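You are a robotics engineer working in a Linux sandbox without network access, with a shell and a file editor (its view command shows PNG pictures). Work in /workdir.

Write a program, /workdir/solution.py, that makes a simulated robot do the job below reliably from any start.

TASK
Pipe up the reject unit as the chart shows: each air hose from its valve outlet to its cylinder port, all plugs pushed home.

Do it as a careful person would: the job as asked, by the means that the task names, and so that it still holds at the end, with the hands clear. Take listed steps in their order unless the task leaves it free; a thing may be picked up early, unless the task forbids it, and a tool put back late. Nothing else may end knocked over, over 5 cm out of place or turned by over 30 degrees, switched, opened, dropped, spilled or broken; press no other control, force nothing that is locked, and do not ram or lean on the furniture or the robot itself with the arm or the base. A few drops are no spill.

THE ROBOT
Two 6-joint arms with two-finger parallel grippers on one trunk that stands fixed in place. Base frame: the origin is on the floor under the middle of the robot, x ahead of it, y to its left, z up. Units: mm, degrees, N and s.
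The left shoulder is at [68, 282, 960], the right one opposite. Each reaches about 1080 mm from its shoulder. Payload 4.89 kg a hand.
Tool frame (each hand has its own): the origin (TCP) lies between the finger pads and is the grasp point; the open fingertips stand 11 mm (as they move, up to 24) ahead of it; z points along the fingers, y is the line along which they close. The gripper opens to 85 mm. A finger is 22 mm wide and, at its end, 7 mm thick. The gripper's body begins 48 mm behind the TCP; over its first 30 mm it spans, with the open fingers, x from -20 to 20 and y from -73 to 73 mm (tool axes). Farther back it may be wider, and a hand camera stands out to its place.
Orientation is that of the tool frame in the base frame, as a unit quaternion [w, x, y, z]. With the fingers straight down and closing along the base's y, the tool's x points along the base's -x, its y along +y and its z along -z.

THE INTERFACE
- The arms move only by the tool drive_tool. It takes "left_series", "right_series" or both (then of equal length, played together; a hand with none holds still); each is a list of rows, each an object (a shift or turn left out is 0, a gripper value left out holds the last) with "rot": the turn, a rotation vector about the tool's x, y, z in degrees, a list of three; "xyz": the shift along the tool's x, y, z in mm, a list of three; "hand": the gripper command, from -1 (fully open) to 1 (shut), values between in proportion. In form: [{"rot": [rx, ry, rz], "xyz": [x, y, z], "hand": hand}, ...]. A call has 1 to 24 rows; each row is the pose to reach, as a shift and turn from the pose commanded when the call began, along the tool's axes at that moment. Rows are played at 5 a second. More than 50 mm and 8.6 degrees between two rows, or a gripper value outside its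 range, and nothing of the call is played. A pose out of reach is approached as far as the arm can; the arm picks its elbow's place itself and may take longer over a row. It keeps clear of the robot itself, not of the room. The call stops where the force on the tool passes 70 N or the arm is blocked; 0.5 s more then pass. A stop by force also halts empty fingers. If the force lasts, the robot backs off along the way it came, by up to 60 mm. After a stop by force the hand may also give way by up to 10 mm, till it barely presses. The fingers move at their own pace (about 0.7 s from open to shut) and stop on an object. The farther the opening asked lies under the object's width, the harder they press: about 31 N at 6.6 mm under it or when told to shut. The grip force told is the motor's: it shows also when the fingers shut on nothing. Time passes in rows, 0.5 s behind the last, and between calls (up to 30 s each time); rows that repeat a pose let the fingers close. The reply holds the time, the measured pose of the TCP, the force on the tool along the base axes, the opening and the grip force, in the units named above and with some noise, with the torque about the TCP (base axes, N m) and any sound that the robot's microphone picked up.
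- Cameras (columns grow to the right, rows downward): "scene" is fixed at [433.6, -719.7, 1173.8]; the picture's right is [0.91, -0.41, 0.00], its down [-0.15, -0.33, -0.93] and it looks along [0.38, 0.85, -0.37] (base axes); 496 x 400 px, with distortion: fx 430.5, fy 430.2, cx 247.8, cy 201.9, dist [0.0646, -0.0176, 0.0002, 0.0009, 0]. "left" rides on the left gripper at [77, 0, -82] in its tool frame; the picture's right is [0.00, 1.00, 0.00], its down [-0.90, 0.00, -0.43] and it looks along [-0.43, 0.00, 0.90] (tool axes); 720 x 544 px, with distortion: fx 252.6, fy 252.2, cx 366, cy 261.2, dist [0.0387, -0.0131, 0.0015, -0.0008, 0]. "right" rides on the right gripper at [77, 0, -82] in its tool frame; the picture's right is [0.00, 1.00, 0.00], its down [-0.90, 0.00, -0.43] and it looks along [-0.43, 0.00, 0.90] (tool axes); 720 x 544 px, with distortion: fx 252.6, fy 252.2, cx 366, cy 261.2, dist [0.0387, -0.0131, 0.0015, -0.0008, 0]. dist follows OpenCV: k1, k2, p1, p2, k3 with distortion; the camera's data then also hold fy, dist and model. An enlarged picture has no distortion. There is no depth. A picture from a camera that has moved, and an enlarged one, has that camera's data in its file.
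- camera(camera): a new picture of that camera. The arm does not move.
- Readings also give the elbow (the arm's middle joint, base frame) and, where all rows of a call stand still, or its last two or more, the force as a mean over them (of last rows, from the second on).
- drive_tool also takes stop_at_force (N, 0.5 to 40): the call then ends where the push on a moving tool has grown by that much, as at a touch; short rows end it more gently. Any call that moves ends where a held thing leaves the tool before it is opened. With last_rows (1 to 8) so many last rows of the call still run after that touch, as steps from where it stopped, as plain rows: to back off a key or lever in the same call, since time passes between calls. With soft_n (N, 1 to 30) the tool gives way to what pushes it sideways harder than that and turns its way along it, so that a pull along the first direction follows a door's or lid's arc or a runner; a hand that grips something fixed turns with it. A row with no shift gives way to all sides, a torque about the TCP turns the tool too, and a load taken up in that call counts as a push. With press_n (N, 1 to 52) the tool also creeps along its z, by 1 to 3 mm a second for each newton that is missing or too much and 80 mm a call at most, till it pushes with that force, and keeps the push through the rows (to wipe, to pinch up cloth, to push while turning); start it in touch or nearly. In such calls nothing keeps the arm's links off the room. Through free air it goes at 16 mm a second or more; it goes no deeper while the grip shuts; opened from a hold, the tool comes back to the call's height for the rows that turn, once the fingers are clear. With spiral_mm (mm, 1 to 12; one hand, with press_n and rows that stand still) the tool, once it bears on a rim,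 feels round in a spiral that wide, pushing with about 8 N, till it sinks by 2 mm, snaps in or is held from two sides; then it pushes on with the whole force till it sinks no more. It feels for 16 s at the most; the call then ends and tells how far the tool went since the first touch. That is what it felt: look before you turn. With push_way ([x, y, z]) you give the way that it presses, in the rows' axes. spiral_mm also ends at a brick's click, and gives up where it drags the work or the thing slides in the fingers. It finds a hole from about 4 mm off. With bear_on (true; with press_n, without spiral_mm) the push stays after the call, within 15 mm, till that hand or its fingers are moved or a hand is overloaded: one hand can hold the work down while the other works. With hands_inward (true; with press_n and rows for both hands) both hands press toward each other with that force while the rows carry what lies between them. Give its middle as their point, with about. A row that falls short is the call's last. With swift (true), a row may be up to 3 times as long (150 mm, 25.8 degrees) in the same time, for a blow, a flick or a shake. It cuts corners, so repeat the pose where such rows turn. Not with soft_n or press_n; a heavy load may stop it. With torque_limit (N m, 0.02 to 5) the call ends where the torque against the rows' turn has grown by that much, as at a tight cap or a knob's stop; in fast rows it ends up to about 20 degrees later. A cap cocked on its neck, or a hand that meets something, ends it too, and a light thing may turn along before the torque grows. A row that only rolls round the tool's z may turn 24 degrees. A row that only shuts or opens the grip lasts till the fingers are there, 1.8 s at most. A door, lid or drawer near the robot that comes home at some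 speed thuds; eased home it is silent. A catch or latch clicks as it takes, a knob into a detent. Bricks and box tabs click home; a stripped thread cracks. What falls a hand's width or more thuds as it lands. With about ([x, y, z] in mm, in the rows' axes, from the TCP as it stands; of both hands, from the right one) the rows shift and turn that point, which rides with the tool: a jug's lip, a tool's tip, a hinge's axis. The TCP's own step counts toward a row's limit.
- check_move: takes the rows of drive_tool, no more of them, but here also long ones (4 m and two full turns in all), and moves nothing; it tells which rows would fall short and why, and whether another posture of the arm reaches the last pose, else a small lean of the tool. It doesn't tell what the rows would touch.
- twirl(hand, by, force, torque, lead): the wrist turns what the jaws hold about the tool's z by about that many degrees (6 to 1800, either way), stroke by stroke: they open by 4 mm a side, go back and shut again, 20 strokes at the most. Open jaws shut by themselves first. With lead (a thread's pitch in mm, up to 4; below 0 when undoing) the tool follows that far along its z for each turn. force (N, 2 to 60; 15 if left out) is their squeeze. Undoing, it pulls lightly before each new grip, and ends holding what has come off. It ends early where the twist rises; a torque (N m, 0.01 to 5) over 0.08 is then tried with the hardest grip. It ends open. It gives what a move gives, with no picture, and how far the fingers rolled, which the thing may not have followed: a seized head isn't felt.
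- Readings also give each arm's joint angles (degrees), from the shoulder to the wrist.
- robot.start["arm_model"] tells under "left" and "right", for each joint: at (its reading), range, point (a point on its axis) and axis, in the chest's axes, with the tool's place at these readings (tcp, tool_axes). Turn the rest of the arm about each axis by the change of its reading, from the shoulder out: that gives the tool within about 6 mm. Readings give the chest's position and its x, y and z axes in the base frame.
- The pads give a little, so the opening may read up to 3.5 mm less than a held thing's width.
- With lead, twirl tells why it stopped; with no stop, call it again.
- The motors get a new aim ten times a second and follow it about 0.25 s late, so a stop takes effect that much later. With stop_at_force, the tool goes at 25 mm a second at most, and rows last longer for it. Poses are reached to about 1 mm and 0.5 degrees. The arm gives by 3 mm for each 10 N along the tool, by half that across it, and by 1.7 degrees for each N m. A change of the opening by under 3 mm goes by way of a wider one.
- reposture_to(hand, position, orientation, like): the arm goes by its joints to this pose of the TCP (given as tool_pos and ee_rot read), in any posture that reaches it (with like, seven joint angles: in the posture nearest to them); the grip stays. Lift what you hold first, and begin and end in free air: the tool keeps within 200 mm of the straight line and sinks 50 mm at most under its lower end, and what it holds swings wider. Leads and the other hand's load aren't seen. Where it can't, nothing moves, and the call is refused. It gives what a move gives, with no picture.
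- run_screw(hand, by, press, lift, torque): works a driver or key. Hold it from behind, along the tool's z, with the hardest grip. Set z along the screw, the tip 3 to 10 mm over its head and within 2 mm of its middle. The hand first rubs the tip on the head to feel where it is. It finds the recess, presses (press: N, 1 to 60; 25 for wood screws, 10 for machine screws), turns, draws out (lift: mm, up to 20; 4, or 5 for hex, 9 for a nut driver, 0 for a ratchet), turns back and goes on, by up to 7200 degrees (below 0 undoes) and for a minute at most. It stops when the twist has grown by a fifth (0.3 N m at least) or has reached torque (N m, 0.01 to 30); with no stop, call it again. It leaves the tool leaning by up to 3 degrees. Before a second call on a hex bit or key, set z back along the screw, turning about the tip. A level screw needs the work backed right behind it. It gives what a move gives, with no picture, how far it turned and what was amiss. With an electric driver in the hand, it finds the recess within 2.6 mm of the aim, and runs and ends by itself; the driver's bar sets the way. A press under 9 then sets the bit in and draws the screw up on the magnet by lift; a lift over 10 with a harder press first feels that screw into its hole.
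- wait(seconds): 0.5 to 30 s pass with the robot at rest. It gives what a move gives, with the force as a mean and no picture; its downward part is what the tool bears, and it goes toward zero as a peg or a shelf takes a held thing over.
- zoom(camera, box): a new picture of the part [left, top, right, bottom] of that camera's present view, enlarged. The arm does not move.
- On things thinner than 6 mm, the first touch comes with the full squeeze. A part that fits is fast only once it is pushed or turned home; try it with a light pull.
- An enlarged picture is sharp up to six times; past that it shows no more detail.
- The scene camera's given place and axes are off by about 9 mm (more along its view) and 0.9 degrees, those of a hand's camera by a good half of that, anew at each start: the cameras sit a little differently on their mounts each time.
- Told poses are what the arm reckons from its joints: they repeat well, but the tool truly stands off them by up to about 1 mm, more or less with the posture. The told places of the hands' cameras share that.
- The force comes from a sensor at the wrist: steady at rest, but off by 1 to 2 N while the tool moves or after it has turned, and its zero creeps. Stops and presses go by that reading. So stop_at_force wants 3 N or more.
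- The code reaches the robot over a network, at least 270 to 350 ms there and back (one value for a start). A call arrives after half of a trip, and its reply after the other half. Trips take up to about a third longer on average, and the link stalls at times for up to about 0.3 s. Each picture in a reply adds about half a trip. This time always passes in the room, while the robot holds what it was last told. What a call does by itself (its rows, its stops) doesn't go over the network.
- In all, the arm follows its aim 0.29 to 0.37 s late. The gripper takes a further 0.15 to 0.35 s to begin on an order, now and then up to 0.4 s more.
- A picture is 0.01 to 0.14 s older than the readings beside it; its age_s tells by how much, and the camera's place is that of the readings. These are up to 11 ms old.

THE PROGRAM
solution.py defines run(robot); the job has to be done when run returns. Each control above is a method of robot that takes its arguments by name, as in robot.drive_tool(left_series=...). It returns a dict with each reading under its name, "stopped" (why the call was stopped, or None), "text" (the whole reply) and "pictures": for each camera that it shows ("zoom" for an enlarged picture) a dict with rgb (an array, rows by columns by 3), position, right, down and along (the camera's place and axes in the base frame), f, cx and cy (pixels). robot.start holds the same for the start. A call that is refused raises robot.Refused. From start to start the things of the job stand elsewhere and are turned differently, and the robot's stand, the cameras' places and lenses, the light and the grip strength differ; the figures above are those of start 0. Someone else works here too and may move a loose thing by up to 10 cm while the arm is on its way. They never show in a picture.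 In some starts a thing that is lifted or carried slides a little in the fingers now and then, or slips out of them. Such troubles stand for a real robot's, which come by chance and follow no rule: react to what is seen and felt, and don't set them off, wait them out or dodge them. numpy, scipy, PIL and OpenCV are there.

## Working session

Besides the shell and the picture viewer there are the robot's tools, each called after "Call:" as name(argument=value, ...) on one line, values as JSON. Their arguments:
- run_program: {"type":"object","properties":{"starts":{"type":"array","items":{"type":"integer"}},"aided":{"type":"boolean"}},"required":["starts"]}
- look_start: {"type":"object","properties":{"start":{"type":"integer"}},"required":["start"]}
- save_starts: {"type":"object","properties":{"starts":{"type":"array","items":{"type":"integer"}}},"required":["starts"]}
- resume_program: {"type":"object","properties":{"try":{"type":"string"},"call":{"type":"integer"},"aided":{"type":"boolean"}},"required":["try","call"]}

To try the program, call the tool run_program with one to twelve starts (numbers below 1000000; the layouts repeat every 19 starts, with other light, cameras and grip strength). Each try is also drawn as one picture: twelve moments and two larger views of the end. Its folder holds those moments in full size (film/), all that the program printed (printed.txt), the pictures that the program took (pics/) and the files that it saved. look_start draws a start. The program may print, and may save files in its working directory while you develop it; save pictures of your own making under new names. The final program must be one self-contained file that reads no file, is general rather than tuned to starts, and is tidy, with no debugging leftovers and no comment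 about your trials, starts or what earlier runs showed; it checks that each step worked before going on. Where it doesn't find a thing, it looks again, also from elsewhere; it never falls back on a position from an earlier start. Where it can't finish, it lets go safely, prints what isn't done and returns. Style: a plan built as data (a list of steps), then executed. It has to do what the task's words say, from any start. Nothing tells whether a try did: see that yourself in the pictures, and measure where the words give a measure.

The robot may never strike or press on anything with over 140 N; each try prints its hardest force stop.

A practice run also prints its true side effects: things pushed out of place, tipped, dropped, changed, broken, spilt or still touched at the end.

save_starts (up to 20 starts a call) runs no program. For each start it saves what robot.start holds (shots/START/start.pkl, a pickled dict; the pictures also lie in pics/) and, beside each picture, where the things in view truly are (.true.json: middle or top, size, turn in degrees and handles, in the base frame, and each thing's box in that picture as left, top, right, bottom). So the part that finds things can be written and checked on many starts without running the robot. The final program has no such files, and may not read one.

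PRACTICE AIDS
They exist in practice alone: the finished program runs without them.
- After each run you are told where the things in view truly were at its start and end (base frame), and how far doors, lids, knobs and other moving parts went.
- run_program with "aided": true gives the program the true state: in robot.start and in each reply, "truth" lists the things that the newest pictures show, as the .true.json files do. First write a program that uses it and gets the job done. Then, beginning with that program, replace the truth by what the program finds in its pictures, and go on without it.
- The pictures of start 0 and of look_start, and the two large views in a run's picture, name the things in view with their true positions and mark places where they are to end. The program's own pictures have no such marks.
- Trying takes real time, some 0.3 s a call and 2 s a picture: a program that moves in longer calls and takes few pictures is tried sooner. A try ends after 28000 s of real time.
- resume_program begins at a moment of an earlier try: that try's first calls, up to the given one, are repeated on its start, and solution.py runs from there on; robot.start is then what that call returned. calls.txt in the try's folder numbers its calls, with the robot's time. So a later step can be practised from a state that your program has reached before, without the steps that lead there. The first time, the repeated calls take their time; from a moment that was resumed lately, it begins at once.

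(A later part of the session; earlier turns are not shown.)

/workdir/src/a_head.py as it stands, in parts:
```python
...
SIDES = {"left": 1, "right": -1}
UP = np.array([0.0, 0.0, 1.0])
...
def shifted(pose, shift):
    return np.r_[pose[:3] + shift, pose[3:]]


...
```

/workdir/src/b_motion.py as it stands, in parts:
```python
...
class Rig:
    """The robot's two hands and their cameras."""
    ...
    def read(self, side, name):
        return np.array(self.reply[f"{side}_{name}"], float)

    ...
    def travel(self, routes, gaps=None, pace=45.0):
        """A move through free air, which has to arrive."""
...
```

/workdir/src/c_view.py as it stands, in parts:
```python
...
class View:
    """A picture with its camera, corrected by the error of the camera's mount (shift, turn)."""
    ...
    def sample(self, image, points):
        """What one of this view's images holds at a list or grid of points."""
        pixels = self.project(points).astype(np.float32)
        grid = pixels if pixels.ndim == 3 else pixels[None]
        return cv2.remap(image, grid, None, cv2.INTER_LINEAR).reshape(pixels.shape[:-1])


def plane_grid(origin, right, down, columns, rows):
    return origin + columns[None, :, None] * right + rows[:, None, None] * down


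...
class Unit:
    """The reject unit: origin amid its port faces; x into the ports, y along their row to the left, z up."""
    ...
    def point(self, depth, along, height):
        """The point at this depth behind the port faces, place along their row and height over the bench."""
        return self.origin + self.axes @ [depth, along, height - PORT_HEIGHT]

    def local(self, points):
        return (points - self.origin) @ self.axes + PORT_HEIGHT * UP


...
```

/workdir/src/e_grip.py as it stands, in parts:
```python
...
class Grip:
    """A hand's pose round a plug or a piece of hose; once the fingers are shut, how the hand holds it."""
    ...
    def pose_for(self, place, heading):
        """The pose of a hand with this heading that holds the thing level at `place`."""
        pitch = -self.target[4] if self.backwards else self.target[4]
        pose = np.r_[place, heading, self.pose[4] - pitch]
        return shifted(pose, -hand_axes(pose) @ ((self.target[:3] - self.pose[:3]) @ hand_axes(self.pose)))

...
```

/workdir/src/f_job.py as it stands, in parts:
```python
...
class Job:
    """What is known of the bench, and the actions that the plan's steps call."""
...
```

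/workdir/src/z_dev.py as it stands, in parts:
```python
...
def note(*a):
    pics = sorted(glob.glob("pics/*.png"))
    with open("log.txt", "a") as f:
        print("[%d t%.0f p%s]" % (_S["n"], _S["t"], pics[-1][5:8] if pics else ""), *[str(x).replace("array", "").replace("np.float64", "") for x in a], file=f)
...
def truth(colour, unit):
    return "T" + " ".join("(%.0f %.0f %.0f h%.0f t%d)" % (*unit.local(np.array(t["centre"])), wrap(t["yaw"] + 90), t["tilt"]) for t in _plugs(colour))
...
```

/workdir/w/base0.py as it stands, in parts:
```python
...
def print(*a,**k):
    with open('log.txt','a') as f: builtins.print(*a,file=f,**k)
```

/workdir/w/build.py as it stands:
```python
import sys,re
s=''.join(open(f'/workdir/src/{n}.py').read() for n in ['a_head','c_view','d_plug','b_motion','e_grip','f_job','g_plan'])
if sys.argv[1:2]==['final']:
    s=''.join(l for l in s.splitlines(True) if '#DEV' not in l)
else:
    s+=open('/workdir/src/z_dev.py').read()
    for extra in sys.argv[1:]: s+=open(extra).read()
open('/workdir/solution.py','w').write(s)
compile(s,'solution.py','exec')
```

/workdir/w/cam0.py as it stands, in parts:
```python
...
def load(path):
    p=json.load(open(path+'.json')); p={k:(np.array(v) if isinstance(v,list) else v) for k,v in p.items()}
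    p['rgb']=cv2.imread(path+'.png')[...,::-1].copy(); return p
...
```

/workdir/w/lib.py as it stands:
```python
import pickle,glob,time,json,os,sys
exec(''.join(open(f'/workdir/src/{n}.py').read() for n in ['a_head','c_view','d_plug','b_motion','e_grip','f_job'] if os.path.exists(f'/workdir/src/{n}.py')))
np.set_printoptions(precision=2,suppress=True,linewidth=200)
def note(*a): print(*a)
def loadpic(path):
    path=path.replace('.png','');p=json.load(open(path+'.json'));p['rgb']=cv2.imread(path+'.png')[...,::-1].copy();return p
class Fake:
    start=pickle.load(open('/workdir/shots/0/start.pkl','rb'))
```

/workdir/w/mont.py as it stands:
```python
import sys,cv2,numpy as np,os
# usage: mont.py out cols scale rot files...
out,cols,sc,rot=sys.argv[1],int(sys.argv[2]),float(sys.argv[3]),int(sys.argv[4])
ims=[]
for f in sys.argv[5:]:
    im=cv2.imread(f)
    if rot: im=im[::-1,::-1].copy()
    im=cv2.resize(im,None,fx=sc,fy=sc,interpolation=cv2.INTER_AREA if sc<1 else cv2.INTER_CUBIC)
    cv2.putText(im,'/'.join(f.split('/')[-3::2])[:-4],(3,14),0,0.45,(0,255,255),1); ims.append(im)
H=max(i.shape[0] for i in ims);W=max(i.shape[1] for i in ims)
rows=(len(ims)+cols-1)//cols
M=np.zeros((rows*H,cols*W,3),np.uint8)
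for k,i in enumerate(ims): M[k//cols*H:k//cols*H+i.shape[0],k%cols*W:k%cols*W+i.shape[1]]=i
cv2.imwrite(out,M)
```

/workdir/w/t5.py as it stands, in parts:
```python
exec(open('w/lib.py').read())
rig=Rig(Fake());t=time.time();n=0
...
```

```bash
cd /workdir; cat src/c_view.py
```

```text
# ---------------------------------------------------------------- pictures

def camera_axes(picture):
    return np.column_stack([picture["right"], picture["down"], picture["along"]])


class View:
    """A picture with its camera, corrected by the error of the camera's mount (shift, turn)."""

    def __init__(self, picture, side, mount):
        self.side = side
        self.told_place = np.array(picture["position"], float)
        self.told_axes = camera_axes(picture)
        self.focal = np.array([picture["f"], picture.get("fy", picture["f"])])
        self.middle = np.array([picture["cx"], picture["cy"]])
        self.lens = np.array(picture.get("dist", np.zeros(5)), float)
        self.remount(mount)

        rgb = cv2.GaussianBlur(np.array(picture["rgb"], np.float32), (0, 0), 0.7)
        self.grey = rgb.mean(axis=2)
        self.size = np.array(self.grey.shape[::-1])
        lit = rgb[::4, ::4][self.grey[::4, ::4] >= np.median(self.grey)] + 1
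        rgb /= np.median(lit / lit.mean(axis=1, keepdims=True), axis=0)
        hue, saturation, value = cv2.split(cv2.cvtColor(rgb, cv2.COLOR_RGB2HSV))
        self.strength = saturation * value / (value + 25)
        self.vivid = np.clip((self.strength - 0.19) / 0.2, 0, 1)
        self.tints = {colour: self.vivid * (np.abs(wrap(hue - middle)) < width)
                      for colour, (middle, width) in HUES.items()}

    def remount(self, mount):
        self.place = self.told_place + self.told_axes @ mount[:3]
        self.axes = self.told_axes @ turn(mount[3:])

    def project(self, points):
        """Pixels of points; those behind the camera or far to its side fall outside the picture."""
        local = (np.asarray(points, float) - self.place) @ self.axes
        x, y = np.moveaxis(local[..., :2] / np.maximum(local[..., 2:], 1.0), -1, 0)
        k1, k2, p1, p2, k3 = self.lens
        r2 = x * x + y * y
        radial = 1 + r2 * (k1 + r2 * (k2 + r2 * k3))
        bent = np.stack([x * radial + 2 * p1 * x * y + p2 * (r2 + 2 * x * x),
                         y * radial + 2 * p2 * x * y + p1 * (r2 + 2 * y * y)], axis=-1)
        return np.where(r2[..., None] < 3.6, bent * self.focal + self.middle, -1000.0)

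    def rays(self, pixels):
        matrix = np.array([[self.focal[0], 0, self.middle[0]], [0, self.focal[1], self.middle[1]], [0, 0, 1]])
        flat = cv2.undistortPoints(np.array(pixels, float).reshape(-1, 1, 2), matrix, self.lens).reshape(-1, 2)
        return np.column_stack([flat, np.ones(len(flat))]) @ self.axes.T

    def covers(self, points, margin=3):
        pixels = self.project(points)
        return np.all((pixels > margin) & (pixels < self.size - 1 - margin), axis=-1)

    def sample(self, image, points):
        """What one of this view's images holds at a list or grid of points."""
        pixels = self.project(points).astype(np.float32)
        grid = pixels if pixels.ndim == 3 else pixels[None]
        return cv2.remap(image, grid, None, cv2.INTER_LINEAR).reshape(pixels.shape[:-1])


def plane_grid(origin, right, down, columns, rows):
    return origin + columns[None, :, None] * right + rows[:, None, None] * down


def blobs(mask, least_area):
    """The connected parts of a mask, each as an array of (column, row)."""
    count, labels, stats, _ = cv2.connectedComponentsWithStats(mask.astype(np.uint8))
    found = []
    for label in range(1, count):
        left, top, width, height, area = stats[label]
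        if area >= least_area:
            found.append(np.argwhere(labels[top:top + height, left:left + width] == label)[:, ::-1] + (left, top))
    return found


def long_axis(points):
    return np.linalg.eigh(np.cov(points.T))[1][:, -1]


# ---------------------------------------------------------------- the unit

class Unit:
    """The reject unit: origin amid its port faces; x into the ports, y along their row to the left, z up."""

    def __init__(self, origin, heading):
        self.origin, self.heading = np.array(origin, float), float(heading)
        self.inward, self.leftward = direction(heading), direction(heading + 90)
        self.axes = np.column_stack([self.inward, self.leftward, UP])
        self.ports = self.origin + PORT_PLACES[:, None] * self.leftward
        self.bench = self.origin[2] - PORT_HEIGHT

    def point(self, depth, along, height):
        """The point at this depth behind the port faces, place along their row and height over the bench."""
        return self.origin + self.axes @ [depth, along, height - PORT_HEIGHT]

    def local(self, points):
        return (points - self.origin) @ self.axes + PORT_HEIGHT * UP


def find_unit(views):
    """The level row of eight brass blobs with the ports' spacing, roughly; None if there is none."""
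    spots = [np.array([b.mean(axis=0) for b in blobs(view.tints[BRASS] > 0.5, 25)]).reshape(-1, 2) for view in views]
    seen = [(view, found) for view, found in zip(views, spots) if len(found)]
    span = PORT_PLACES[OUTLETS[0]] - PORT_PLACES[OUTLETS[-1]]
    best, best_score = None, 0.0
    for view, found in seen:
        slopes = [ray / -ray[2] for ray in view.rays(found) if ray[2] < -0.2]
        for first, last in itertools.permutations(slopes, 2):
            row = first - last
            if row[1] <= abs(row[0]):
                continue
            middle = view.place + (first + last) / 2 * span / np.linalg.norm(row)
            unit = Unit(middle, np.degrees(np.arctan2(-row[0], row[1])))
            misses = np.array([cKDTree(there).query(other.project(unit.ports))[0]
                               * np.abs((unit.ports - other.place) @ other.axes[:, 2]) / other.focal[0]
                               for other, there in seen])
            score = np.clip(1 - misses / 25, 0, 1).sum()
            if score > best_score and np.sum(misses.min(axis=0) < 14) >= len(PORT_PLACES) - 1:
                best, best_score = Unit(middle - unit.inward * PORT_LENGTH / 2, unit.heading), score
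    return best


def find_bore(view, unit, port, within):
    """The pixel of a port's bore, a colourless disc in a brass ring, near where it is expected; or None."""
    step, ring = 0.25, 8.0
    sight = view.place - unit.ports[port]
    facing = -sight @ unit.inward / np.linalg.norm(sight)
    span = np.arange(-within - ring, within + ring + step / 2, step)
    grid = plane_grid(unit.ports[port], -unit.leftward, -UP, span, span)
    if facing < 0.45 or not view.covers(grid).all():
        return None
    own = np.arange(-ring, ring + step / 2, step)
    radius = np.hypot(*np.meshgrid(own, own))
    bore, brass = radius < BORE_RADIUS, (radius >= BORE_RADIUS) & (radius < ring - 0.5)
    pattern = (brass / brass.sum() - bore / bore.sum()).astype(np.float32)
    face = view.sample(view.strength, grid)
    _, contrast, _, (column, row) = cv2.minMaxLoc(cv2.matchTemplate(face, pattern, cv2.TM_CCORR))
    rim = face[row:row + len(own), column:column + len(own)][np.abs(radius - 6.8) < 0.5]
    if contrast < 0.15 or rim.min() < 0.25:
        return None
    return view.project(grid[row + len(own) // 2, column + len(own) // 2])


def calibrate(views, unit):
    """The unit's pose and the cameras' mounts that fit the bores in all views, and how many each hand saw."""
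    spread = np.tile([3.5, 3.5, 7.0, 0.5, 0.5, 0.5], len(SIDES))
    state = np.r_[unit.origin, unit.heading, np.zeros(len(spread))]

    def unpack(values):
        mounts = dict(zip(SIDES, values[4:].reshape(-1, 6)))
        for view in views:
            view.remount(mounts[view.side])
        return Unit(values[:3], values[3]), mounts

    def errors(values):
        guess, _ = unpack(values)
        misses = [(view.project(guess.ports[port]) - pixel) / 0.5 for view, port, pixel in sights]
        return np.concatenate([*misses, values[4:] / spread])

    for within in (12, 6, 3):
        sights = [(view, port, pixel) for view in views for port in range(len(PORT_PLACES))
                  if (pixel := find_bore(view, unit, port, within)) is not None]
        state = least_squares(errors, state, loss="soft_l1", f_scale=2.0).x
        unit, mounts = unpack(state)
    return unit, mounts, {side: sum(view.side == side for view, _, _ in sights) for side in SIDES}


# ---------------------------------------------------------------- the chart

def lettering(patch):
    """The dark marks that lie wholly within a patch of label, from left to right."""
    patch = np.clip(patch, 0, 255).astype(np.uint8)
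    paper = np.percentile(patch, 80)
    ink = patch < (paper + np.percentile(patch, 3)) / 2
    last = np.array(patch.shape[::-1]) - 1
    marks = [mark for mark in blobs(ink, 30)
             if mark.min() > 0 and np.all(mark.max(axis=0) < last) and np.ptp(mark[:, 1]) > 0.35 * len(patch)]
    if not marks:
        raise Setback("a label shows no lettering")
    return sorted(marks, key=lambda mark: mark[:, 0].mean())


def shape_of(marks):
    """Marks as a vector of unit length, so that a dot product tells how alike two texts are."""
    points = np.vstack(marks)
    points = points - points.min(axis=0)
    bitmap = np.zeros(points.max(axis=0)[::-1] + 1, np.float32)
    bitmap[points[:, 1], points[:, 0]] = 1
    bitmap = cv2.GaussianBlur(cv2.resize(bitmap, (64, 32), interpolation=cv2.INTER_AREA), (0, 0), 1.2).ravel()
    return (bitmap - bitmap.mean()) / (bitmap.std() * np.sqrt(bitmap.size) + 1e-9)


def read_labels(views, unit):
    """The shapes of each port's label: (number,) at an outlet, (cylinder's name, letter) at a cylinder."""
    def read(depth, along, height, half_width, half_height):
        grid = plane_grid(unit.point(depth, along, height), -unit.leftward, -UP,
                          np.arange(-half_width, half_width, 0.3), np.arange(-half_height, half_height, 0.3))
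        view = views["left" if along > 0 else "right"]
        return shape_of(lettering(view.sample(view.grey, grid)))

    labels = {port: (read(PORT_LENGTH, along, 71, 9, 9.6),) for port, along in enumerate(PORT_PLACES)}
    for ports in CYLINDERS:
        name = read(38, PORT_PLACES[list(ports)].mean(), 94, 40, 11)
        labels.update({port: (name, *labels[port]) for port in ports})
    return labels


def chart_bars(view, unit):
    """The chart's coloured bars from the top down, as (colour, pixels of the left and right end)."""
    bars = []
    for colour in HUES:
        behind = []
        for blob in blobs(view.tints[colour] > 0.5, 60):
            ray = view.rays(blob.mean(axis=0))[0]
            if unit.local(view.place + ray * (view.place[2] - unit.bench) / max(-ray[2], 0.01))[0] > 120:
                behind.append(blob)
        if not behind:
            raise Setback(f"the chart's {colour} line is not in sight")
        bar = max(behind, key=len)
        middle, axis = bar.mean(axis=0), long_axis(bar)
        ends = middle + np.percentile((bar - middle) @ axis, [0.5, 99.5])[:, None] * axis
        rays = view.rays(ends)
        rays /= np.linalg.norm(rays, axis=1, keepdims=True)
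        bars.append((rays[:, 2].mean(), colour, ends[np.argsort(-rays @ unit.leftward)]))
    return [bar[1:] for bar in sorted(bars, key=lambda bar: -bar[0])]


def read_chart(view, unit, labels):
    """For each hose its (outlet, cylinder port), by matching the chart's lettering to the unit's labels."""
    length, pitch = 300.0, 85.0
    bars = chart_bars(view, unit)
    flat = np.array([(end, row * pitch) for row in range(len(bars)) for end in (0.0, length)])
    mapping = cv2.findHomography(flat, np.vstack([ends for _, ends in bars]))[0]
    if mapping is None:
        raise Setback("the chart's lines make no table")

    def marks(row, start, end):
        grid = np.stack(np.meshgrid(np.arange(start * length, end * length),
                                    np.arange((row - 0.37) * pitch, (row + 0.37) * pitch)), -1)
        pixels = cv2.perspectiveTransform(grid, mapping).astype(np.float32)
        return lettering(cv2.remap(view.grey, pixels, None, cv2.INTER_LINEAR))

    def match(texts, ports):
        likeness = np.array([[np.mean([a @ b for a, b in zip(text, labels[port])]) for port in ports]
                             for text in texts])
        rows, columns = linear_sum_assignment(-likeness)
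        note("likeness", likeness[rows, columns].round(2), np.sort(likeness, axis=1)[:, -2].round(2))  #DEV
        if likeness[rows, columns].min() < 0.55:
            raise Setback("the chart's lettering does not match the unit's labels")
        return [ports[column] for column in columns]

    numbers = [(shape_of(marks(row, -0.25, -0.03)),) for row in range(len(bars))]
    names = [marks(row, 1.03, 1.72) for row in range(len(bars))]
    if min(map(len, names)) < 2:
        raise Setback("a cylinder port on the chart is not legible")
    names = [(shape_of(name[:-1]), shape_of(name[-1:])) for name in names]
    pairs = zip(match(numbers, OUTLETS), match(names, sum(CYLINDERS, ())))
    return {colour: pair for (colour, _), pair in zip(bars, pairs)}
```

```bash
cd /workdir; cat runs/008_start0/log.txt | cut -c1-260; ls runs/008_start0 runs/008_start0/film; ls runs/008_start0/pics/*.png | xargs -n1 basename | tr '\n' ' '
```

```text
[12 t15 p014] unit [863.   49.5 787.7] -0.16551611919064818 {'left': ([-2.5,  0.7,  7.7,  0.3, -0.6,  0.1]), 'right': ([-3.4,  2.9,  1.5,  0.1, -0.3,  0.1])} {'left': 21, 'right': 20}
[18 t22 p021] likeness [1.  1.  1.  0.9] [0.3 0.4 0.5 0.3]
[18 t22 p021] likeness [0.9 0.9 1.  0.9] [0.6 0.6 0.7 0.6]
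[18 t22 p021] chart {'red': (2, 0), 'yellow': (3, 6), 'blue': (4, 1), 'green': (5, 7)}
[21 t27 p025] survey red [([-70., 226., -72.]), ([-28., 239., -72.])] T(-70 224 7 h-72 t90) (-28 238 7 h-72 t90)
[25 t39 p031] pick left tilt 25.0 gap 28.0 merit 36.1 fill 0.99 top (-0.4 0.5 -0.3 h-0 p0/0) both (-0.4 0.5 -1.0 h0 p6/0)
[27 t44 p031] touch True 0.0 raised 0.0
[29 t47 p031] gap 14.0 31.0
[30 t47 p037] hold fill 0.86 reckoned (-0.4 0.3 -0.3 h0 p-0/0) seen (-3.7 0.6 -2.2 h-0 p44/0)
[30 t47 p037] landing ((36.72130054282329), 2, (285.0))
[34 t61 p043] hold fill 0.98 reckoned (-1.0 -0.2 0.4 h-0 p-0/0) seen (2.5 0.2 4.5 h-3 p48/0)
[36 t66 p043] felt [-7.2  0.3  0. ] None
[37 t70 p043] pushed [ 0.4  0.3 -0.2] snap stopped in row 3 (left hand): it sank and bears again, or is held from two sides; the commanded pose is now the measured one [-1.5  0.2  0.3]
[39 t73 p043] pull 0.2 7.9
[44 t80 p055] survey red [([-12., 219.,  14.])] T(-13 75 48 h0 t90) (-13 219 7 h13 t90)
[48 t93 p060] pick left tilt 25.0 gap 28.0 merit 27.0 fill 0.99 top (0.2 0.1 -0.3 h0 p-0/0) both (0.5 0.1 -0.4 h0 p5/0)
[50 t99 p060] touch True 0.3 raised 0.0
[52 t101 p060] gap 13.7 30.7
[53 t101 p067] hold fill 0.88 reckoned (0.2 0.4 -0.3 h0 p0/0) seen (-1.1 0.5 -5.5 h1 p37/0)
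[55 t106 p069] hold fill 0.98 reckoned (-0.5 -0.4 -0.3 h0 p-0/0) seen (1.9 0.3 3.5 h3 p39/0)
[57 t111 p069] felt [-7.4  0.6  0.1] None
[58 t125 p069] pushed [ 0.4  0.4 -0.2] snap stopped in row 3 (left hand): it sank and bears again, or is held from two sides; the commanded pose is now the measured one [-1.4 -0.3 -0.3]
[60 t128 p069] pull 0.1 8.9
[65 t136 p082] survey green [([-174., -227.,   71.]), ([-132., -242.,   71.])] T(-173 -225 7 h71 t90) (-131 -240 7 h71 t90)
[69 t147 p087] pick right tilt 25.0 gap 28.0 merit 36.1 fill 0.95 top (-0.1 0.8 -0.3 h-0 p-0/0) both (0.2 0.5 -0.7 h-0 p3/0)
[71 t153 p087] touch True -0.1 raised 0.0
[73 t156 p087] gap 14.0 31.1
[74 t156 p093] hold fill 0.93 reckoned (0.2 -0.0 -0.4 h-0 p-0/0) seen (7.9 0.6 -6.7 h-0 p9/0)
[74 t156 p093] landing ((54.375), 7, (-70.0))
[78 t170 p098] hold fill 0.95 reckoned (-0.1 0.6 0.1 h-1 p-0/0) seen (5.1 0.1 -6.4 h-2 p38/0)
[80 t175 p098] felt [-4.9  0.5 -0. ] None
[81 t193 p098] pushed [-0.2  1.2 -1.6] None None [-4.   8.2 -2.8]
[83 t195 p098] pull 0.2 7.2
[88 t203 p110] survey green [([ -55., -204.,   59.])] T(-14 -240 47 h0 t93) (-53 -202 7 h58 t90)
[88 t203 p110] SETBACK green 2 no plug of it lies free
[91 t208 p113] survey yellow [([-138.,   27.,  -49.]), ([-101.,   50.,  -55.])] T(-138 26 7 h-50 t90) (-100 49 7 h-55 t90)
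[95 t220 p118] pick left tilt 25.0 gap 28.0 merit 36.1 fill 0.99 top (-0.6 0.9 -0.3 h0 p-0/0) both (-0.5 0.8 -0.6 h0 p6/0)
[97 t226 p118] touch True 0.1 raised 0.0
[99 t228 p118] gap 14.0 30.6
[100 t228 p124] hold fill 0.86 reckoned (-0.5 -0.6 -0.2 h-1 p0/0) seen (-3.8 0.4 -0.4 h0 p54/0)
[100 t228 p124] landing ((50.625), 3, (-105.0))
[103 t240 p128] hold fill 0.99 reckoned (-0.9 -0.4 -0.3 h-0 p0/0) seen (1.8 0.2 7.1 h2 p51/0)
[105 t245 p128] felt [-7.9  0.1 -0.2] None
[106 t250 p128] pushed [ 0.6  0.2 -0.1] snap stopped in row 3 (left hand): it sank and bears again, or is held from two sides; the commanded pose is now the measured one [-2.1 -0.1 -0.5]
[108 t252 p128] pull 0.2 8.7
[113 t259 p139] survey yellow [([-35., -36., -53.])] T(-13 25 48 h0 t90) (-34 -36 7 h-52 t90)
[113 t259 p139] SETBACK yellow 2 no plug of it lies free
[116 t267 p143] survey blue [([ -29., -179.,  155.])] T(-33 -169 7 h81 t90) (-19 -173 7 h85 t90)
[116 t267 p143] SETBACK blue 1 no plug of it lies free
[119 t270 p146] survey blue [([ -29., -179.,  155.])] T(-33 -169 7 h81 t90) (-19 -173 7 h85 t90)
[119 t270 p146] SETBACK blue 2 no plug of it lies free
[122 t274 p149] survey green [([ -55., -204.,   59.])] T(-14 -240 47 h0 t93) (-53 -202 7 h58 t90)
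[122 t274 p149] SETBACK green 2 no plug of it lies free
[125 t279 p152] survey yellow [([-35., -36., -53.])] T(-13 25 48 h0 t90) (-34 -36 7 h-52 t90)
[125 t279 p152] SETBACK yellow 2 no plug of it lies free
[128 t286 p156] survey blue [([ -29., -179.,  157.])] T(-33 -169 7 h81 t90) (-19 -173 7 h85 t90)
[128 t286 p156] SETBACK blue 1 no plug of it lies free
[131 t289 p159] survey blue [([ -29., -179.,  156.])] T(-33 -169 7 h81 t90) (-19 -173 7 h85 t90)
[131 t289 p159] SETBACK blue 2 no plug of it lies free
[134 t292 p162] survey green [([ -55., -204.,   59.])] T(-14 -240 47 h0 t93) (-53 -202 7 h58 t90)
[134 t292 p162] SETBACK green 2 no plug of it lies free
[137 t297 p165] survey yellow [([-35., -36., -53.])] T(-13 25 48 h0 t90) (-34 -36 7 h-52 t90)
[137 t297 p165] SETBACK yellow 2 no plug of it lies free
[140 t306 p169] survey blue [([ -29., -179.,  155.])] T(-33 -169 7 h81 t90) (-19 -173 7 h85 t90)
[140 t306 p169] SETBACK blue 1 no plug of it lies free
[143 t309 p172] survey blue [([ -29., -179.,  153.])] T(-33 -169 7 h81 t90) (-19 -173 7 h85 t90)
[143 t309 p172] SETBACK blue 2 no plug of it lies free
[147 t318 p175] END {2: 'red', 0: 'red', 7: 'green', 3: 'yellow'} ['T(-13 75 48 h0 t90) (-14 240 48 h0 t90)', 'T(-13 25 48 h0 t90) (-34 -36 7 h-52 t90)', 'T(-14 -240 47 h0 t93) (-53 -202 7 h58 t90)', 'T(-33 -169 7 h81 t90) (-19 -173 7 h85 t90)']
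[147 t318 p175] real 713 cpu 56
runs/008_start0:
calls.txt
film
film.png
log.txt
pics
printed.txt
solution.py

runs/008_start0/film:
00_0s.png
01_18s.png
02_34s.png
03_54s.png
04_76s.png
05_101s.png
06_125s.png
07_156s.png
08_203s.png
09_240s.png
10_267s.png
11_318s.png
000_left.png 000_right.png 000_scene.png 002_zoom.png 003_zoom.png 006_left.png 007_right.png 009_left.png 011_right.png 013_left.png 014_right.png 017_zoom.png 018_zoom.png 020_left.png 021_zoom.png 024_left.png 025_right.png 028_zoom.png 031_zoom.png 037_zoom.png 043_zoom.png 054_left.png 055_right.png 058_zoom.png 060_zoom.png 067_zoom.png 069_zoom.png 081_left.png 082_right.png 084_zoom.png 087_zoom.png 093_zoom.png 098_zoom.png 108_left.png 110_right.png 112_left.png 113_right.png 116_zoom.png 118_zoom.png 124_zoom.png 128_zoom.png 138_left.png 139_right.png 141_left.png 143_right.png 145_left.png 146_right.png 148_left.png 149_right.png 151_left.png 152_right.png 155_left.png 156_right.png 158_left.png 159_right.png 161_left.png 162_right.png 164_left.png 165_right.png 168_left.png 169_right.png 171_left.png 172_right.png 174_left.png 175_right.png 
```

View /workdir/start0/pics/000_scene.png

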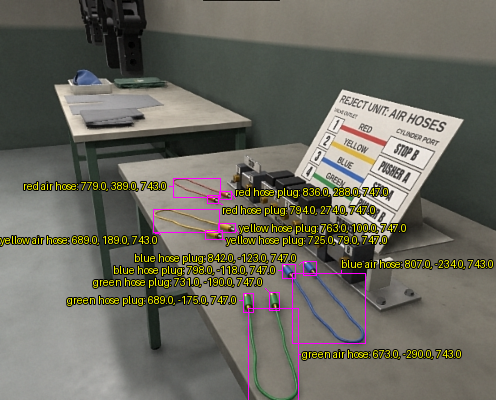

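```bash
cd /workdir; P=runs/008_start0/pics; python3 w/mont.py w/m.png 3 0.75 0 $P/024_left.png $P/025_right.png $P/054_left.png $P/081_left.png $P/110_right.png $P/139_right.png
```

```text
(no output)
```

View /workdir/w/m.png

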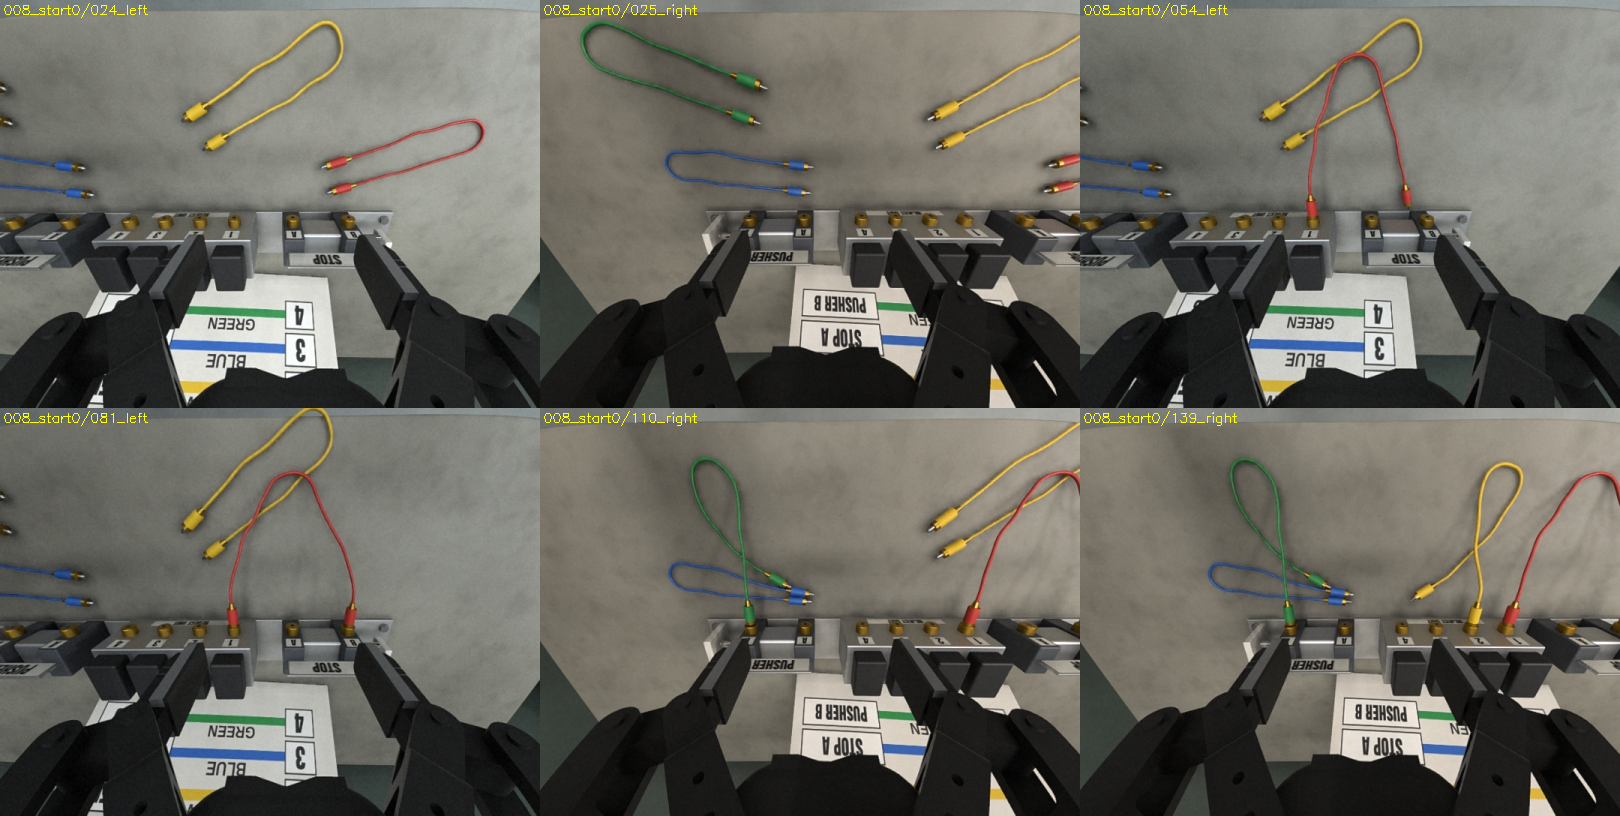

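View /workdir/runs/008_start0/film.png

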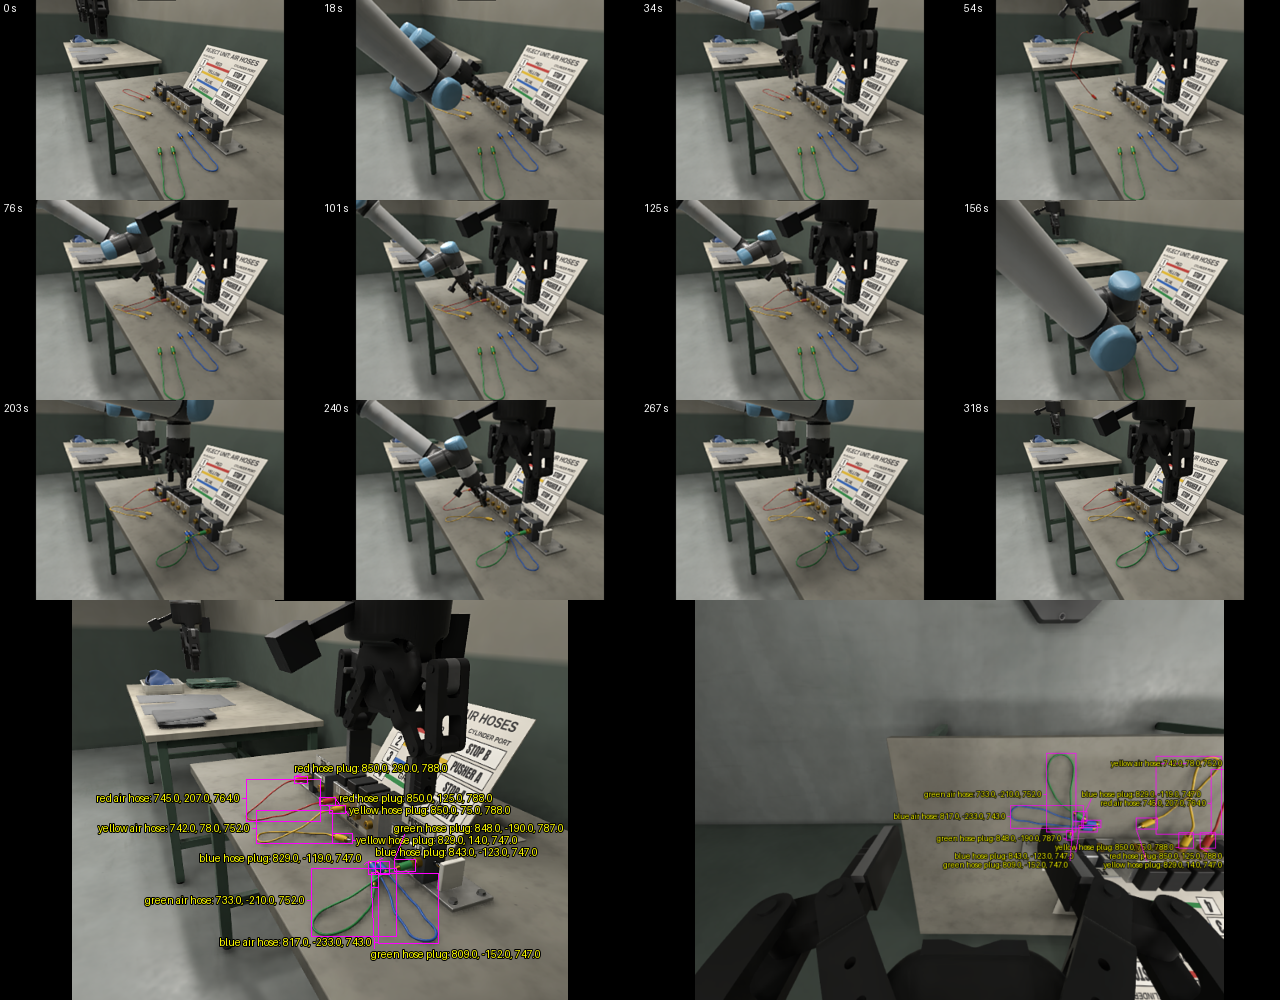

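```bash
cd /workdir; cat w/t4.py; ls runs/007_start3 runs/007_start3/pics | head -40; python3 - <<'E'
import json,glob
for s in range(19):
    T={}
    for f in glob.glob(f'shots/{s}/**/*.true.json',recursive=True):
        d=json.load(open(f))
        d=d if isinstance(d,list) else d.get('things',d)
        for t in d:
            T[(t['name'],tuple(round(x) for x in t.get('centre',t.get('top',[0,0,0]))))]=t
    if s==0: print(sorted(set(k[0] for k in T)))
    print(s,' '.join('%s(%d,%d,h%d)'%(k[0][0],k[1][0],k[1][1],(t['yaw']+90+180)%360-180) for k,t in sorted(T.items()) if 'plug' in k[0]))
E
```

```text
exec(open('src/a_head.py').read()+open('src/c_view.py').read()+open('src/d_plug.py').read())
import pickle,glob,time,json
np.set_printoptions(precision=1,suppress=True,linewidth=200)
cal=pickle.load(open('w/cal.pkl','rb'))
for f in sorted(glob.glob('runs/007_*/D.pkl')):
    s=f.split('start')[1].split('/')[0];th={}
    for c in ['scene','left','right']:
        for t in json.load(open(f'shots/{s}/pics/000_{c}.true.json'))['things']: th[(t['name'],tuple(t['centre']))]=t
    D=pickle.load(open(f,'rb'));t=time.time();o,h,m=cal[f];u=Unit(o,h)
    B=BenchMap([View(D['survey0',k],k,m[k]) for k in SIDES],u,[]);txt=''
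    for c in HUES:
        T=[np.r_[v['centre'],v['yaw']+90] for k,v in th.items() if k[0]==c+' hose plug']
        P=B.plugs(c);txt+=' '+c[0]
        for p in P:
            q=min(T,key=lambda q:np.linalg.norm(q[:3]-p[:3]));txt+=' (%.1f %.0f)'%(np.linalg.norm(q[:2]-p[:2]),wrap(p[3]-q[3]))
    print(s,txt,round(time.time()-t,1))
f='runs/007_start0/D.pkl';D=pickle.load(open(f,'rb'));o,h,m=cal[f];u=Unit(o,h);ims=[]
for key,dep in [(('calB0','left'),12),(('calB0','right'),12),(('first0','left'),12),(('calB0','left'),30),(('calB0','right'),30),(('first0','left'),30)]:
    v=View(D[key],key[1],m[key[1]])
    g=plane_grid(u.point(dep,0,0),-u.leftward,-UP,np.arange(-380,380,.5),np.arange(-130,10,.5))
    im=np.dstack([v.sample(np.array(D[key]['rgb'])[...,c].copy(),g) for c in (2,1,0)]).copy()
    for z in range(0,130,20): im[(130-z)*2,::6]=(0,0,255)
    for y in range(-350,351,50): im[::6,(380+y)*2]=(0,0,255)
    ims.append(im)
cv2.imwrite('w/m.png',np.vstack(ims))
runs/007_start3:
D.pkl
calls.txt
film
film.png
pics
printed.txt
solution.py

runs/007_start3/pics:
000_left.json
000_left.png
000_right.json
000_right.png
000_scene.json
000_scene.png
002_zoom.json
002_zoom.png
003_zoom.json
003_zoom.png
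006_zoom.json
006_zoom.png
007_zoom.json
007_zoom.png
009_left.json
009_left.png
010_right.json
010_right.png
011_zoom.json
011_zoom.png
012_zoom.json
012_zoom.png
015_left.json
015_left.png
016_right.json
016_right.png
019_left.json
019_left.png
020_right.json
020_right.png
['blue air hose', 'blue hose plug', 'green air hose', 'green hose plug', 'red air hose', 'red hose plug', 'yellow air hose', 'yellow hose plug']
0 b(798,-118,h83) b(842,-123,h83) g(689,-175,h71) g(731,-190,h71) r(794,274,h-72) r(836,288,h-72) y(725,79,h-61) y(763,100,h-61)
1 b(794,-53,h111) b(835,-37,h111) g(696,-213,h105) g(739,-201,h105) r(798,82,h-87) r(842,84,h-87) y(677,147,h-110) y(719,132,h-110)
2 b(739,-48,h91) b(783,-45,h92) g(679,-159,h107) g(720,-146,h100) r(678,108,h-73) r(719,121,h-73) y(746,251,h-102) y(789,242,h-102)
3 b(719,-99,h71) b(760,-113,h71) g(648,-249,h118) g(687,-228,h119) r(745,145,h-125) r(780,120,h-125) y(640,73,h-107) y(682,60,h-107)
4 b(781,-90,h58) b(818,-114,h58) g(678,-142,h84) g(722,-147,h84) r(786,100,h-88) r(829,103,h-83) y(687,188,h-93) y(729,194,h-95)
5 b(630,-160,h125) b(667,-136,h122) g(671,-274,h120) g(727,-254,h111) r(623,-27,h-105) r(664,-41,h-108) y(670,27,h-94) y(709,20,h-98)
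6 b(805,-74,h98) b(848,-67,h98) g(707,-173,h92) g(752,-172,h92) r(790,83,h-97) r(834,78,h-97) y(680,208,h-106) y(722,196,h-106)
7 b(661,-93,h106) b(703,-82,h106) g(699,-231,h87) g(743,-234,h87) r(779,169,h-110) r(819,154,h-110) y(732,63,h-77) y(774,73,h-77)
8 b(764,-165,h97) b(808,-159,h97) g(659,-180,h113) g(700,-163,h113) r(797,185,h-100) r(840,177,h-100) y(682,192,h-83) y(725,197,h-83)
9 b(701,-36,h65) b(742,-55,h65) g(674,-144,h70) g(714,-162,h68) r(744,241,h-119) r(782,220,h-119) y(689,119,h-59) y(727,141,h-59)
10 b(747,-83,h99) b(790,-76,h99) g(754,-200,h93) g(798,-197,h93) r(716,163,h-101) r(759,154,h-101) y(609,199,h-64) y(649,218,h-64)
11 b(748,-149,h60) b(783,-177,h56) g(645,-199,h123) g(682,-173,h125) r(731,1,h-102) r(773,-8,h-102) y(688,77,h-93) y(732,74,h-93)
12 b(721,-200,h78) b(765,-208,h79) g(640,-137,h102) g(683,-127,h102) r(654,105,h-90) r(697,105,h-90) y(657,214,h-89) y(701,215,h-89)
13 b(695,-164,h97) b(738,-159,h97) g(613,-223,h76) g(656,-234,h76) r(726,0,h-100) r(769,-8,h-100) y(641,128,h-61) y(679,149,h-61)
14 b(644,-79,h67) b(688,-89,h73) g(646,-154,h56) g(685,-177,h57) r(606,72,h-67) r(646,90,h-67) y(733,132,h-106) y(775,118,h-106)
15 b(698,-166,h74) b(740,-178,h74) g(685,-264,h111) g(727,-248,h111) r(727,-11,h-104) r(769,-22,h-104) y(643,-31,h-90) y(687,-31,h-90)
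16 b(782,-112,h61) b(820,-134,h61) g(706,-224,h88) g(750,-225,h88) r(688,37,h-104) r(730,27,h-104) y(712,149,h-67) y(752,166,h-67)
17 b(644,-75,h85) b(688,-78,h85) g(701,-141,h82) g(745,-147,h82) r(748,221,h-110) r(788,206,h-110) y(636,236,h-83) y(680,242,h-83)
18 b(648,-62,h70) b(689,-77,h70) g(758,-135,h91) g(802,-134,h91) r(742,68,h-56) r(779,93,h-56) y(637,173,h-105) y(679,162,h-105)
```

```bash
cd /workdir; cat > w/t6.py <<'E'
exec(open('w/lib.py').read())
cal=pickle.load(open('w/cal.pkl','rb'));ims=[]
for f in sorted(glob.glob('runs/007_*/D.pkl')):
    D=pickle.load(open(f,'rb'));o,h,m=cal[f];u=Unit(o,h)
    g=plane_grid(u.point(0,0,3),-u.leftward,-u.inward,np.arange(-750,750,2.),np.arange(-80,340,2.))
    im=np.zeros(g.shape,np.uint8)
    for k in SIDES:
        v=View(D['survey0',k],k,m[k]); a=np.dstack([v.sample(np.array(D['survey0',k]['rgb'])[...,c].copy(),g) for c in (2,1,0)])
        sel=u.local(g)[...,1]*SIDES[k]>0; im[sel]=a[sel]
    for s in range(-700,701,100): im[::8,(750+s)//2]=(255,255,255)
    cv2.putText(im,f.split('/')[1][4:]+' %d %d'%tuple(o[:2]),(3,14),0,0.5,(0,255,255),1);ims.append(im)
cv2.imwrite('w/m.png',np.hstack([np.vstack(ims[:5]),np.vstack(ims[5:])]))
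E
python3 w/t6.py
```

```text
(no output)
```

View /workdir/w/m.png

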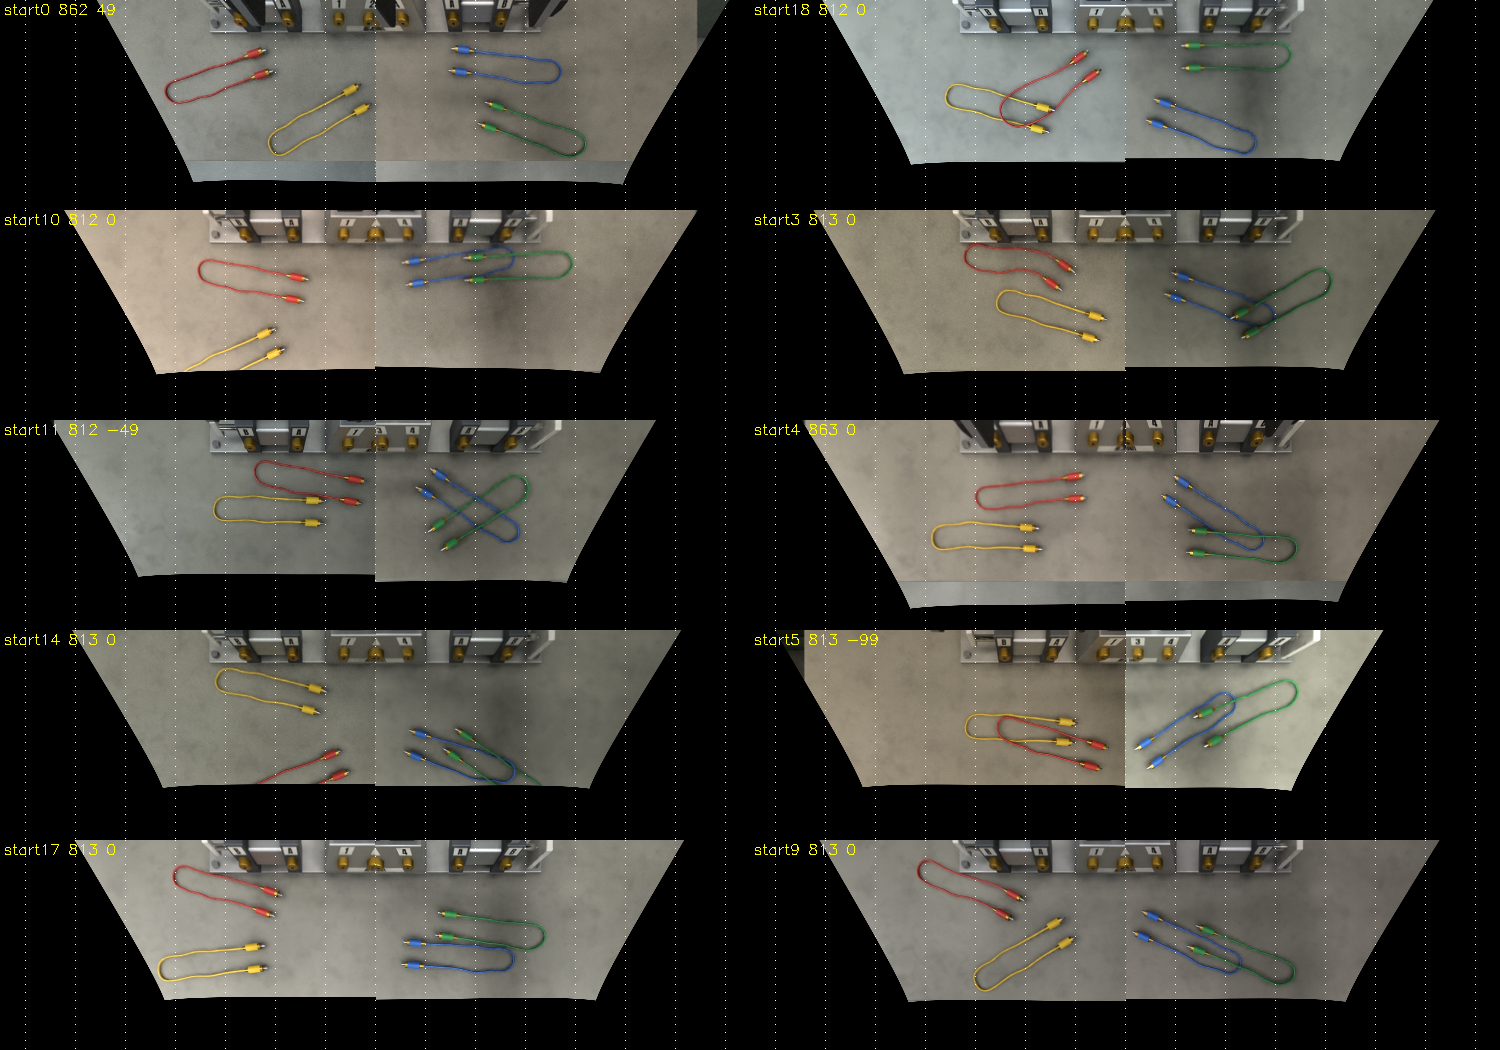

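```bash
cd /workdir; sed -n 25,34p runs/008_start0/calls.txt | cut -c1-150; cat > w/x1.py <<'E'

def _run(robot):
    job = Job.__new__(Job); rig = job.rig = Rig.__new__(Rig)
    rig.robot, rig.reply, rig.headings = robot, robot.start, {s: 0.0 for s in SIDES}
    rig.mounts = {'left': np.array([-2.5,.7,7.7,.3,-.6,.1]), 'right': np.array([-3.4,2.9,1.5,.1,-.3,.1])}
    unit = job.unit = Unit([863-25, 49.5, 787.7], -0.17)
    pose = rig.pose("left")
    grip = Grip("left", pose, np.r_[794, 274, 747, pose[3], 0], 28, 0)
    def at(d, s, h, heading): return grip.pose_for(unit.point(d, s, h), heading)
    def see(tag):
        robot.camera(camera="scene"); note(tag, truth("red", unit))
    rig.travel({"left": [shifted(pose, 130*UP), at(-100, 240, 340, -30), at(-75, 240, 340, 45)], "right": [np.r_[500,-350,1200,0,0]]}, pace=25)
    see("hang"); robot.wait(seconds=1); see("hang")
    for h in (280, 220, 160, 100):
        rig.travel({"left": [at(-75, 240, h, 45)]}, pace=18); see(h)
    rig.travel({"left": [at(-50, 160, 90, 22)]}, pace=18); see("arc")
    rig.travel({"left": [at(-45, 75, 70, 0)]}, pace=18); see("arc")
    rig.travel({"left": [at(-35, 75, 48, 0), at(-14, 75, 48, 0)]}, pace=10); see("home")
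    for d, s, th, h in ((-90, 260, 45, 200), (-110, 270, 65, 160), (-80, 250, 25, 160)):
        rig.travel({"left": [at(-50, 90, 100, 0), at(d, s, 340, th)]}, pace=25); see(("hang", d, s, th, h))
        rig.travel({"left": [at(d, s, h, th), at(-55, 160, 110, th/3), at(-45, 75, 70, 0), at(-35, 75, 48, 0), at(-14, 75, 48, 0)]}, pace=18); see("home")
    robot.wait(seconds=5); see("later")
E
python3 w/build.py w/x1.py
```

```text
25 39.1 s zoom
26 41.1 s drive_tool
27 44.5 s drive_tool
28 45.9 s drive_tool
29 47.4 s drive_tool
30 47.8 s zoom
31 53.6 s drive_tool
32 57.4 s drive_tool
33 61.0 s drive_tool
34 61.3 s zoom
```

Call:
resume_program(try="008_start0", call=29, aided=true)

```text
start 0: the program ran to its end; ended at 122 s after 36 calls; force stops 0; side effects: red hose a is still touched; picture: runs/009_start0/film.png
truly, at the start (base frame, mm): red air hose middle [779.0, 389.0, 743.0]; red hose plug middle [794.0, 274.0, 747.0], turned -162.0 degrees; red hose plug middle [836.0, 288.0, 747.0], turned -162.0 degrees; yellow air hose middle [689.0, 189.0, 743.0]; yellow hose plug middle [725.0, 79.0, 747.0], turned -151.0 degrees; yellow hose plug middle [763.0, 100.0, 747.0], turned -151.0 degrees; blue air hose middle [807.0, -234.0, 743.0]; blue hose plug middle [798.0, -118.0, 747.0], turned -7.0 degrees; blue hose plug middle [842.0, -123.0, 747.0], turned -7.0 degrees; green air hose middle [673.0, -290.0, 743.0]; green hose plug middle [689.0, -175.0, 747.0], turned -19.0 degrees; green hose plug middle [731.0, -190.0, 747.0], turned -19.0 degrees
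truly, at the end (base frame, mm): red air hose middle [695.0, 190.0, 754.0]; red hose plug middle [825.0, 125.0, 788.0], turned -89.0 degrees; red hose plug middle [747.0, 333.0, 747.0], turned -40.0 degrees; yellow air hose middle [689.0, 189.0, 743.0]; yellow hose plug middle [725.0, 78.0, 747.0], turned -151.0 degrees; yellow hose plug middle [764.0, 100.0, 747.0], turned -151.0 degrees; blue air hose middle [807.0, -234.0, 743.0]; blue hose plug middle [798.0, -118.0, 747.0], turned -7.0 degrees; blue hose plug middle [842.0, -123.0, 747.0], turned -7.0 degrees; green air hose middle [673.0, -290.0, 743.0]; green hose plug middle [689.0, -175.0, 747.0], turned -19.0 degrees; green hose plug middle [731.0, -190.0, 747.0], turned -19.0 degrees; hose chart middle [1110.0, 71.0, 873.0], turned -94.0 degrees
```

```bash
cd /workdir; cat runs/009_start0/log.txt; F=($(ls runs/009_start0/pics/*scene.png)); echo ${#F[@]}; n=${#F[@]}; python3 w/mont.py w/m.png 3 0.9 0 ${F[n-15]} ${F[n-13]} ${F[n-11]} ${F[n-8]} ${F[n-6]} ${F[n-2]}
```

```text
[3 t55 p041] hang T(-75 240 339 h44 t90) (-70 253 17 h150 t43)
[5 t57 p043] hang T(-75 240 339 h45 t90) (-70 253 17 h150 t43)
[7 t60 p045] 280 T(-75 240 280 h45 t90) (-74 248 13 h157 t60)
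[9 t63 p047] 220 T(-75 240 219 h45 t90) (-78 242 12 h84 t62)
[11 t65 p049] 160 T(-75 240 160 h45 t90) (-83 250 7 h34 t90)
[13 t68 p051] 100 T(-75 239 100 h45 t90) (-80 263 7 h30 t90)
[15 t71 p053] arc T(-49 159 90 h22 t90) (-78 262 7 h35 t90)
[17 t74 p055] arc T(-45 74 70 h0 t90) (-78 261 7 h35 t90)
[19 t77 p057] home T(-13 74 48 h0 t90) (-76 262 7 h39 t90)
[21 t82 p059] ('hang', -90, 260, 45, 200) T(-90 259 340 h45 t90) (-83 275 17 h174 t45)
[24 t89 p063] home T(-14 75 48 h0 t90) (-80 268 7 h44 t90)
[26 t94 p065] ('hang', -110, 270, 65, 160) T(-110 270 340 h65 t90) (-94 275 17 h-170 t45)
[29 t102 p069] home T(-14 75 47 h1 t90) (-92 264 7 h44 t90)
[31 t107 p071] ('hang', -80, 250, 25, 160) T(-81 251 339 h25 t90) (-100 277 18 h162 t42)
[34 t115 p075] home T(-13 75 48 h1 t91) (-92 283 7 h50 t90)
[36 t121 p077] later T(-13 75 48 h1 t91) (-92 283 7 h50 t90)
[36 t121 p077] real 201 cpu 1
16
```

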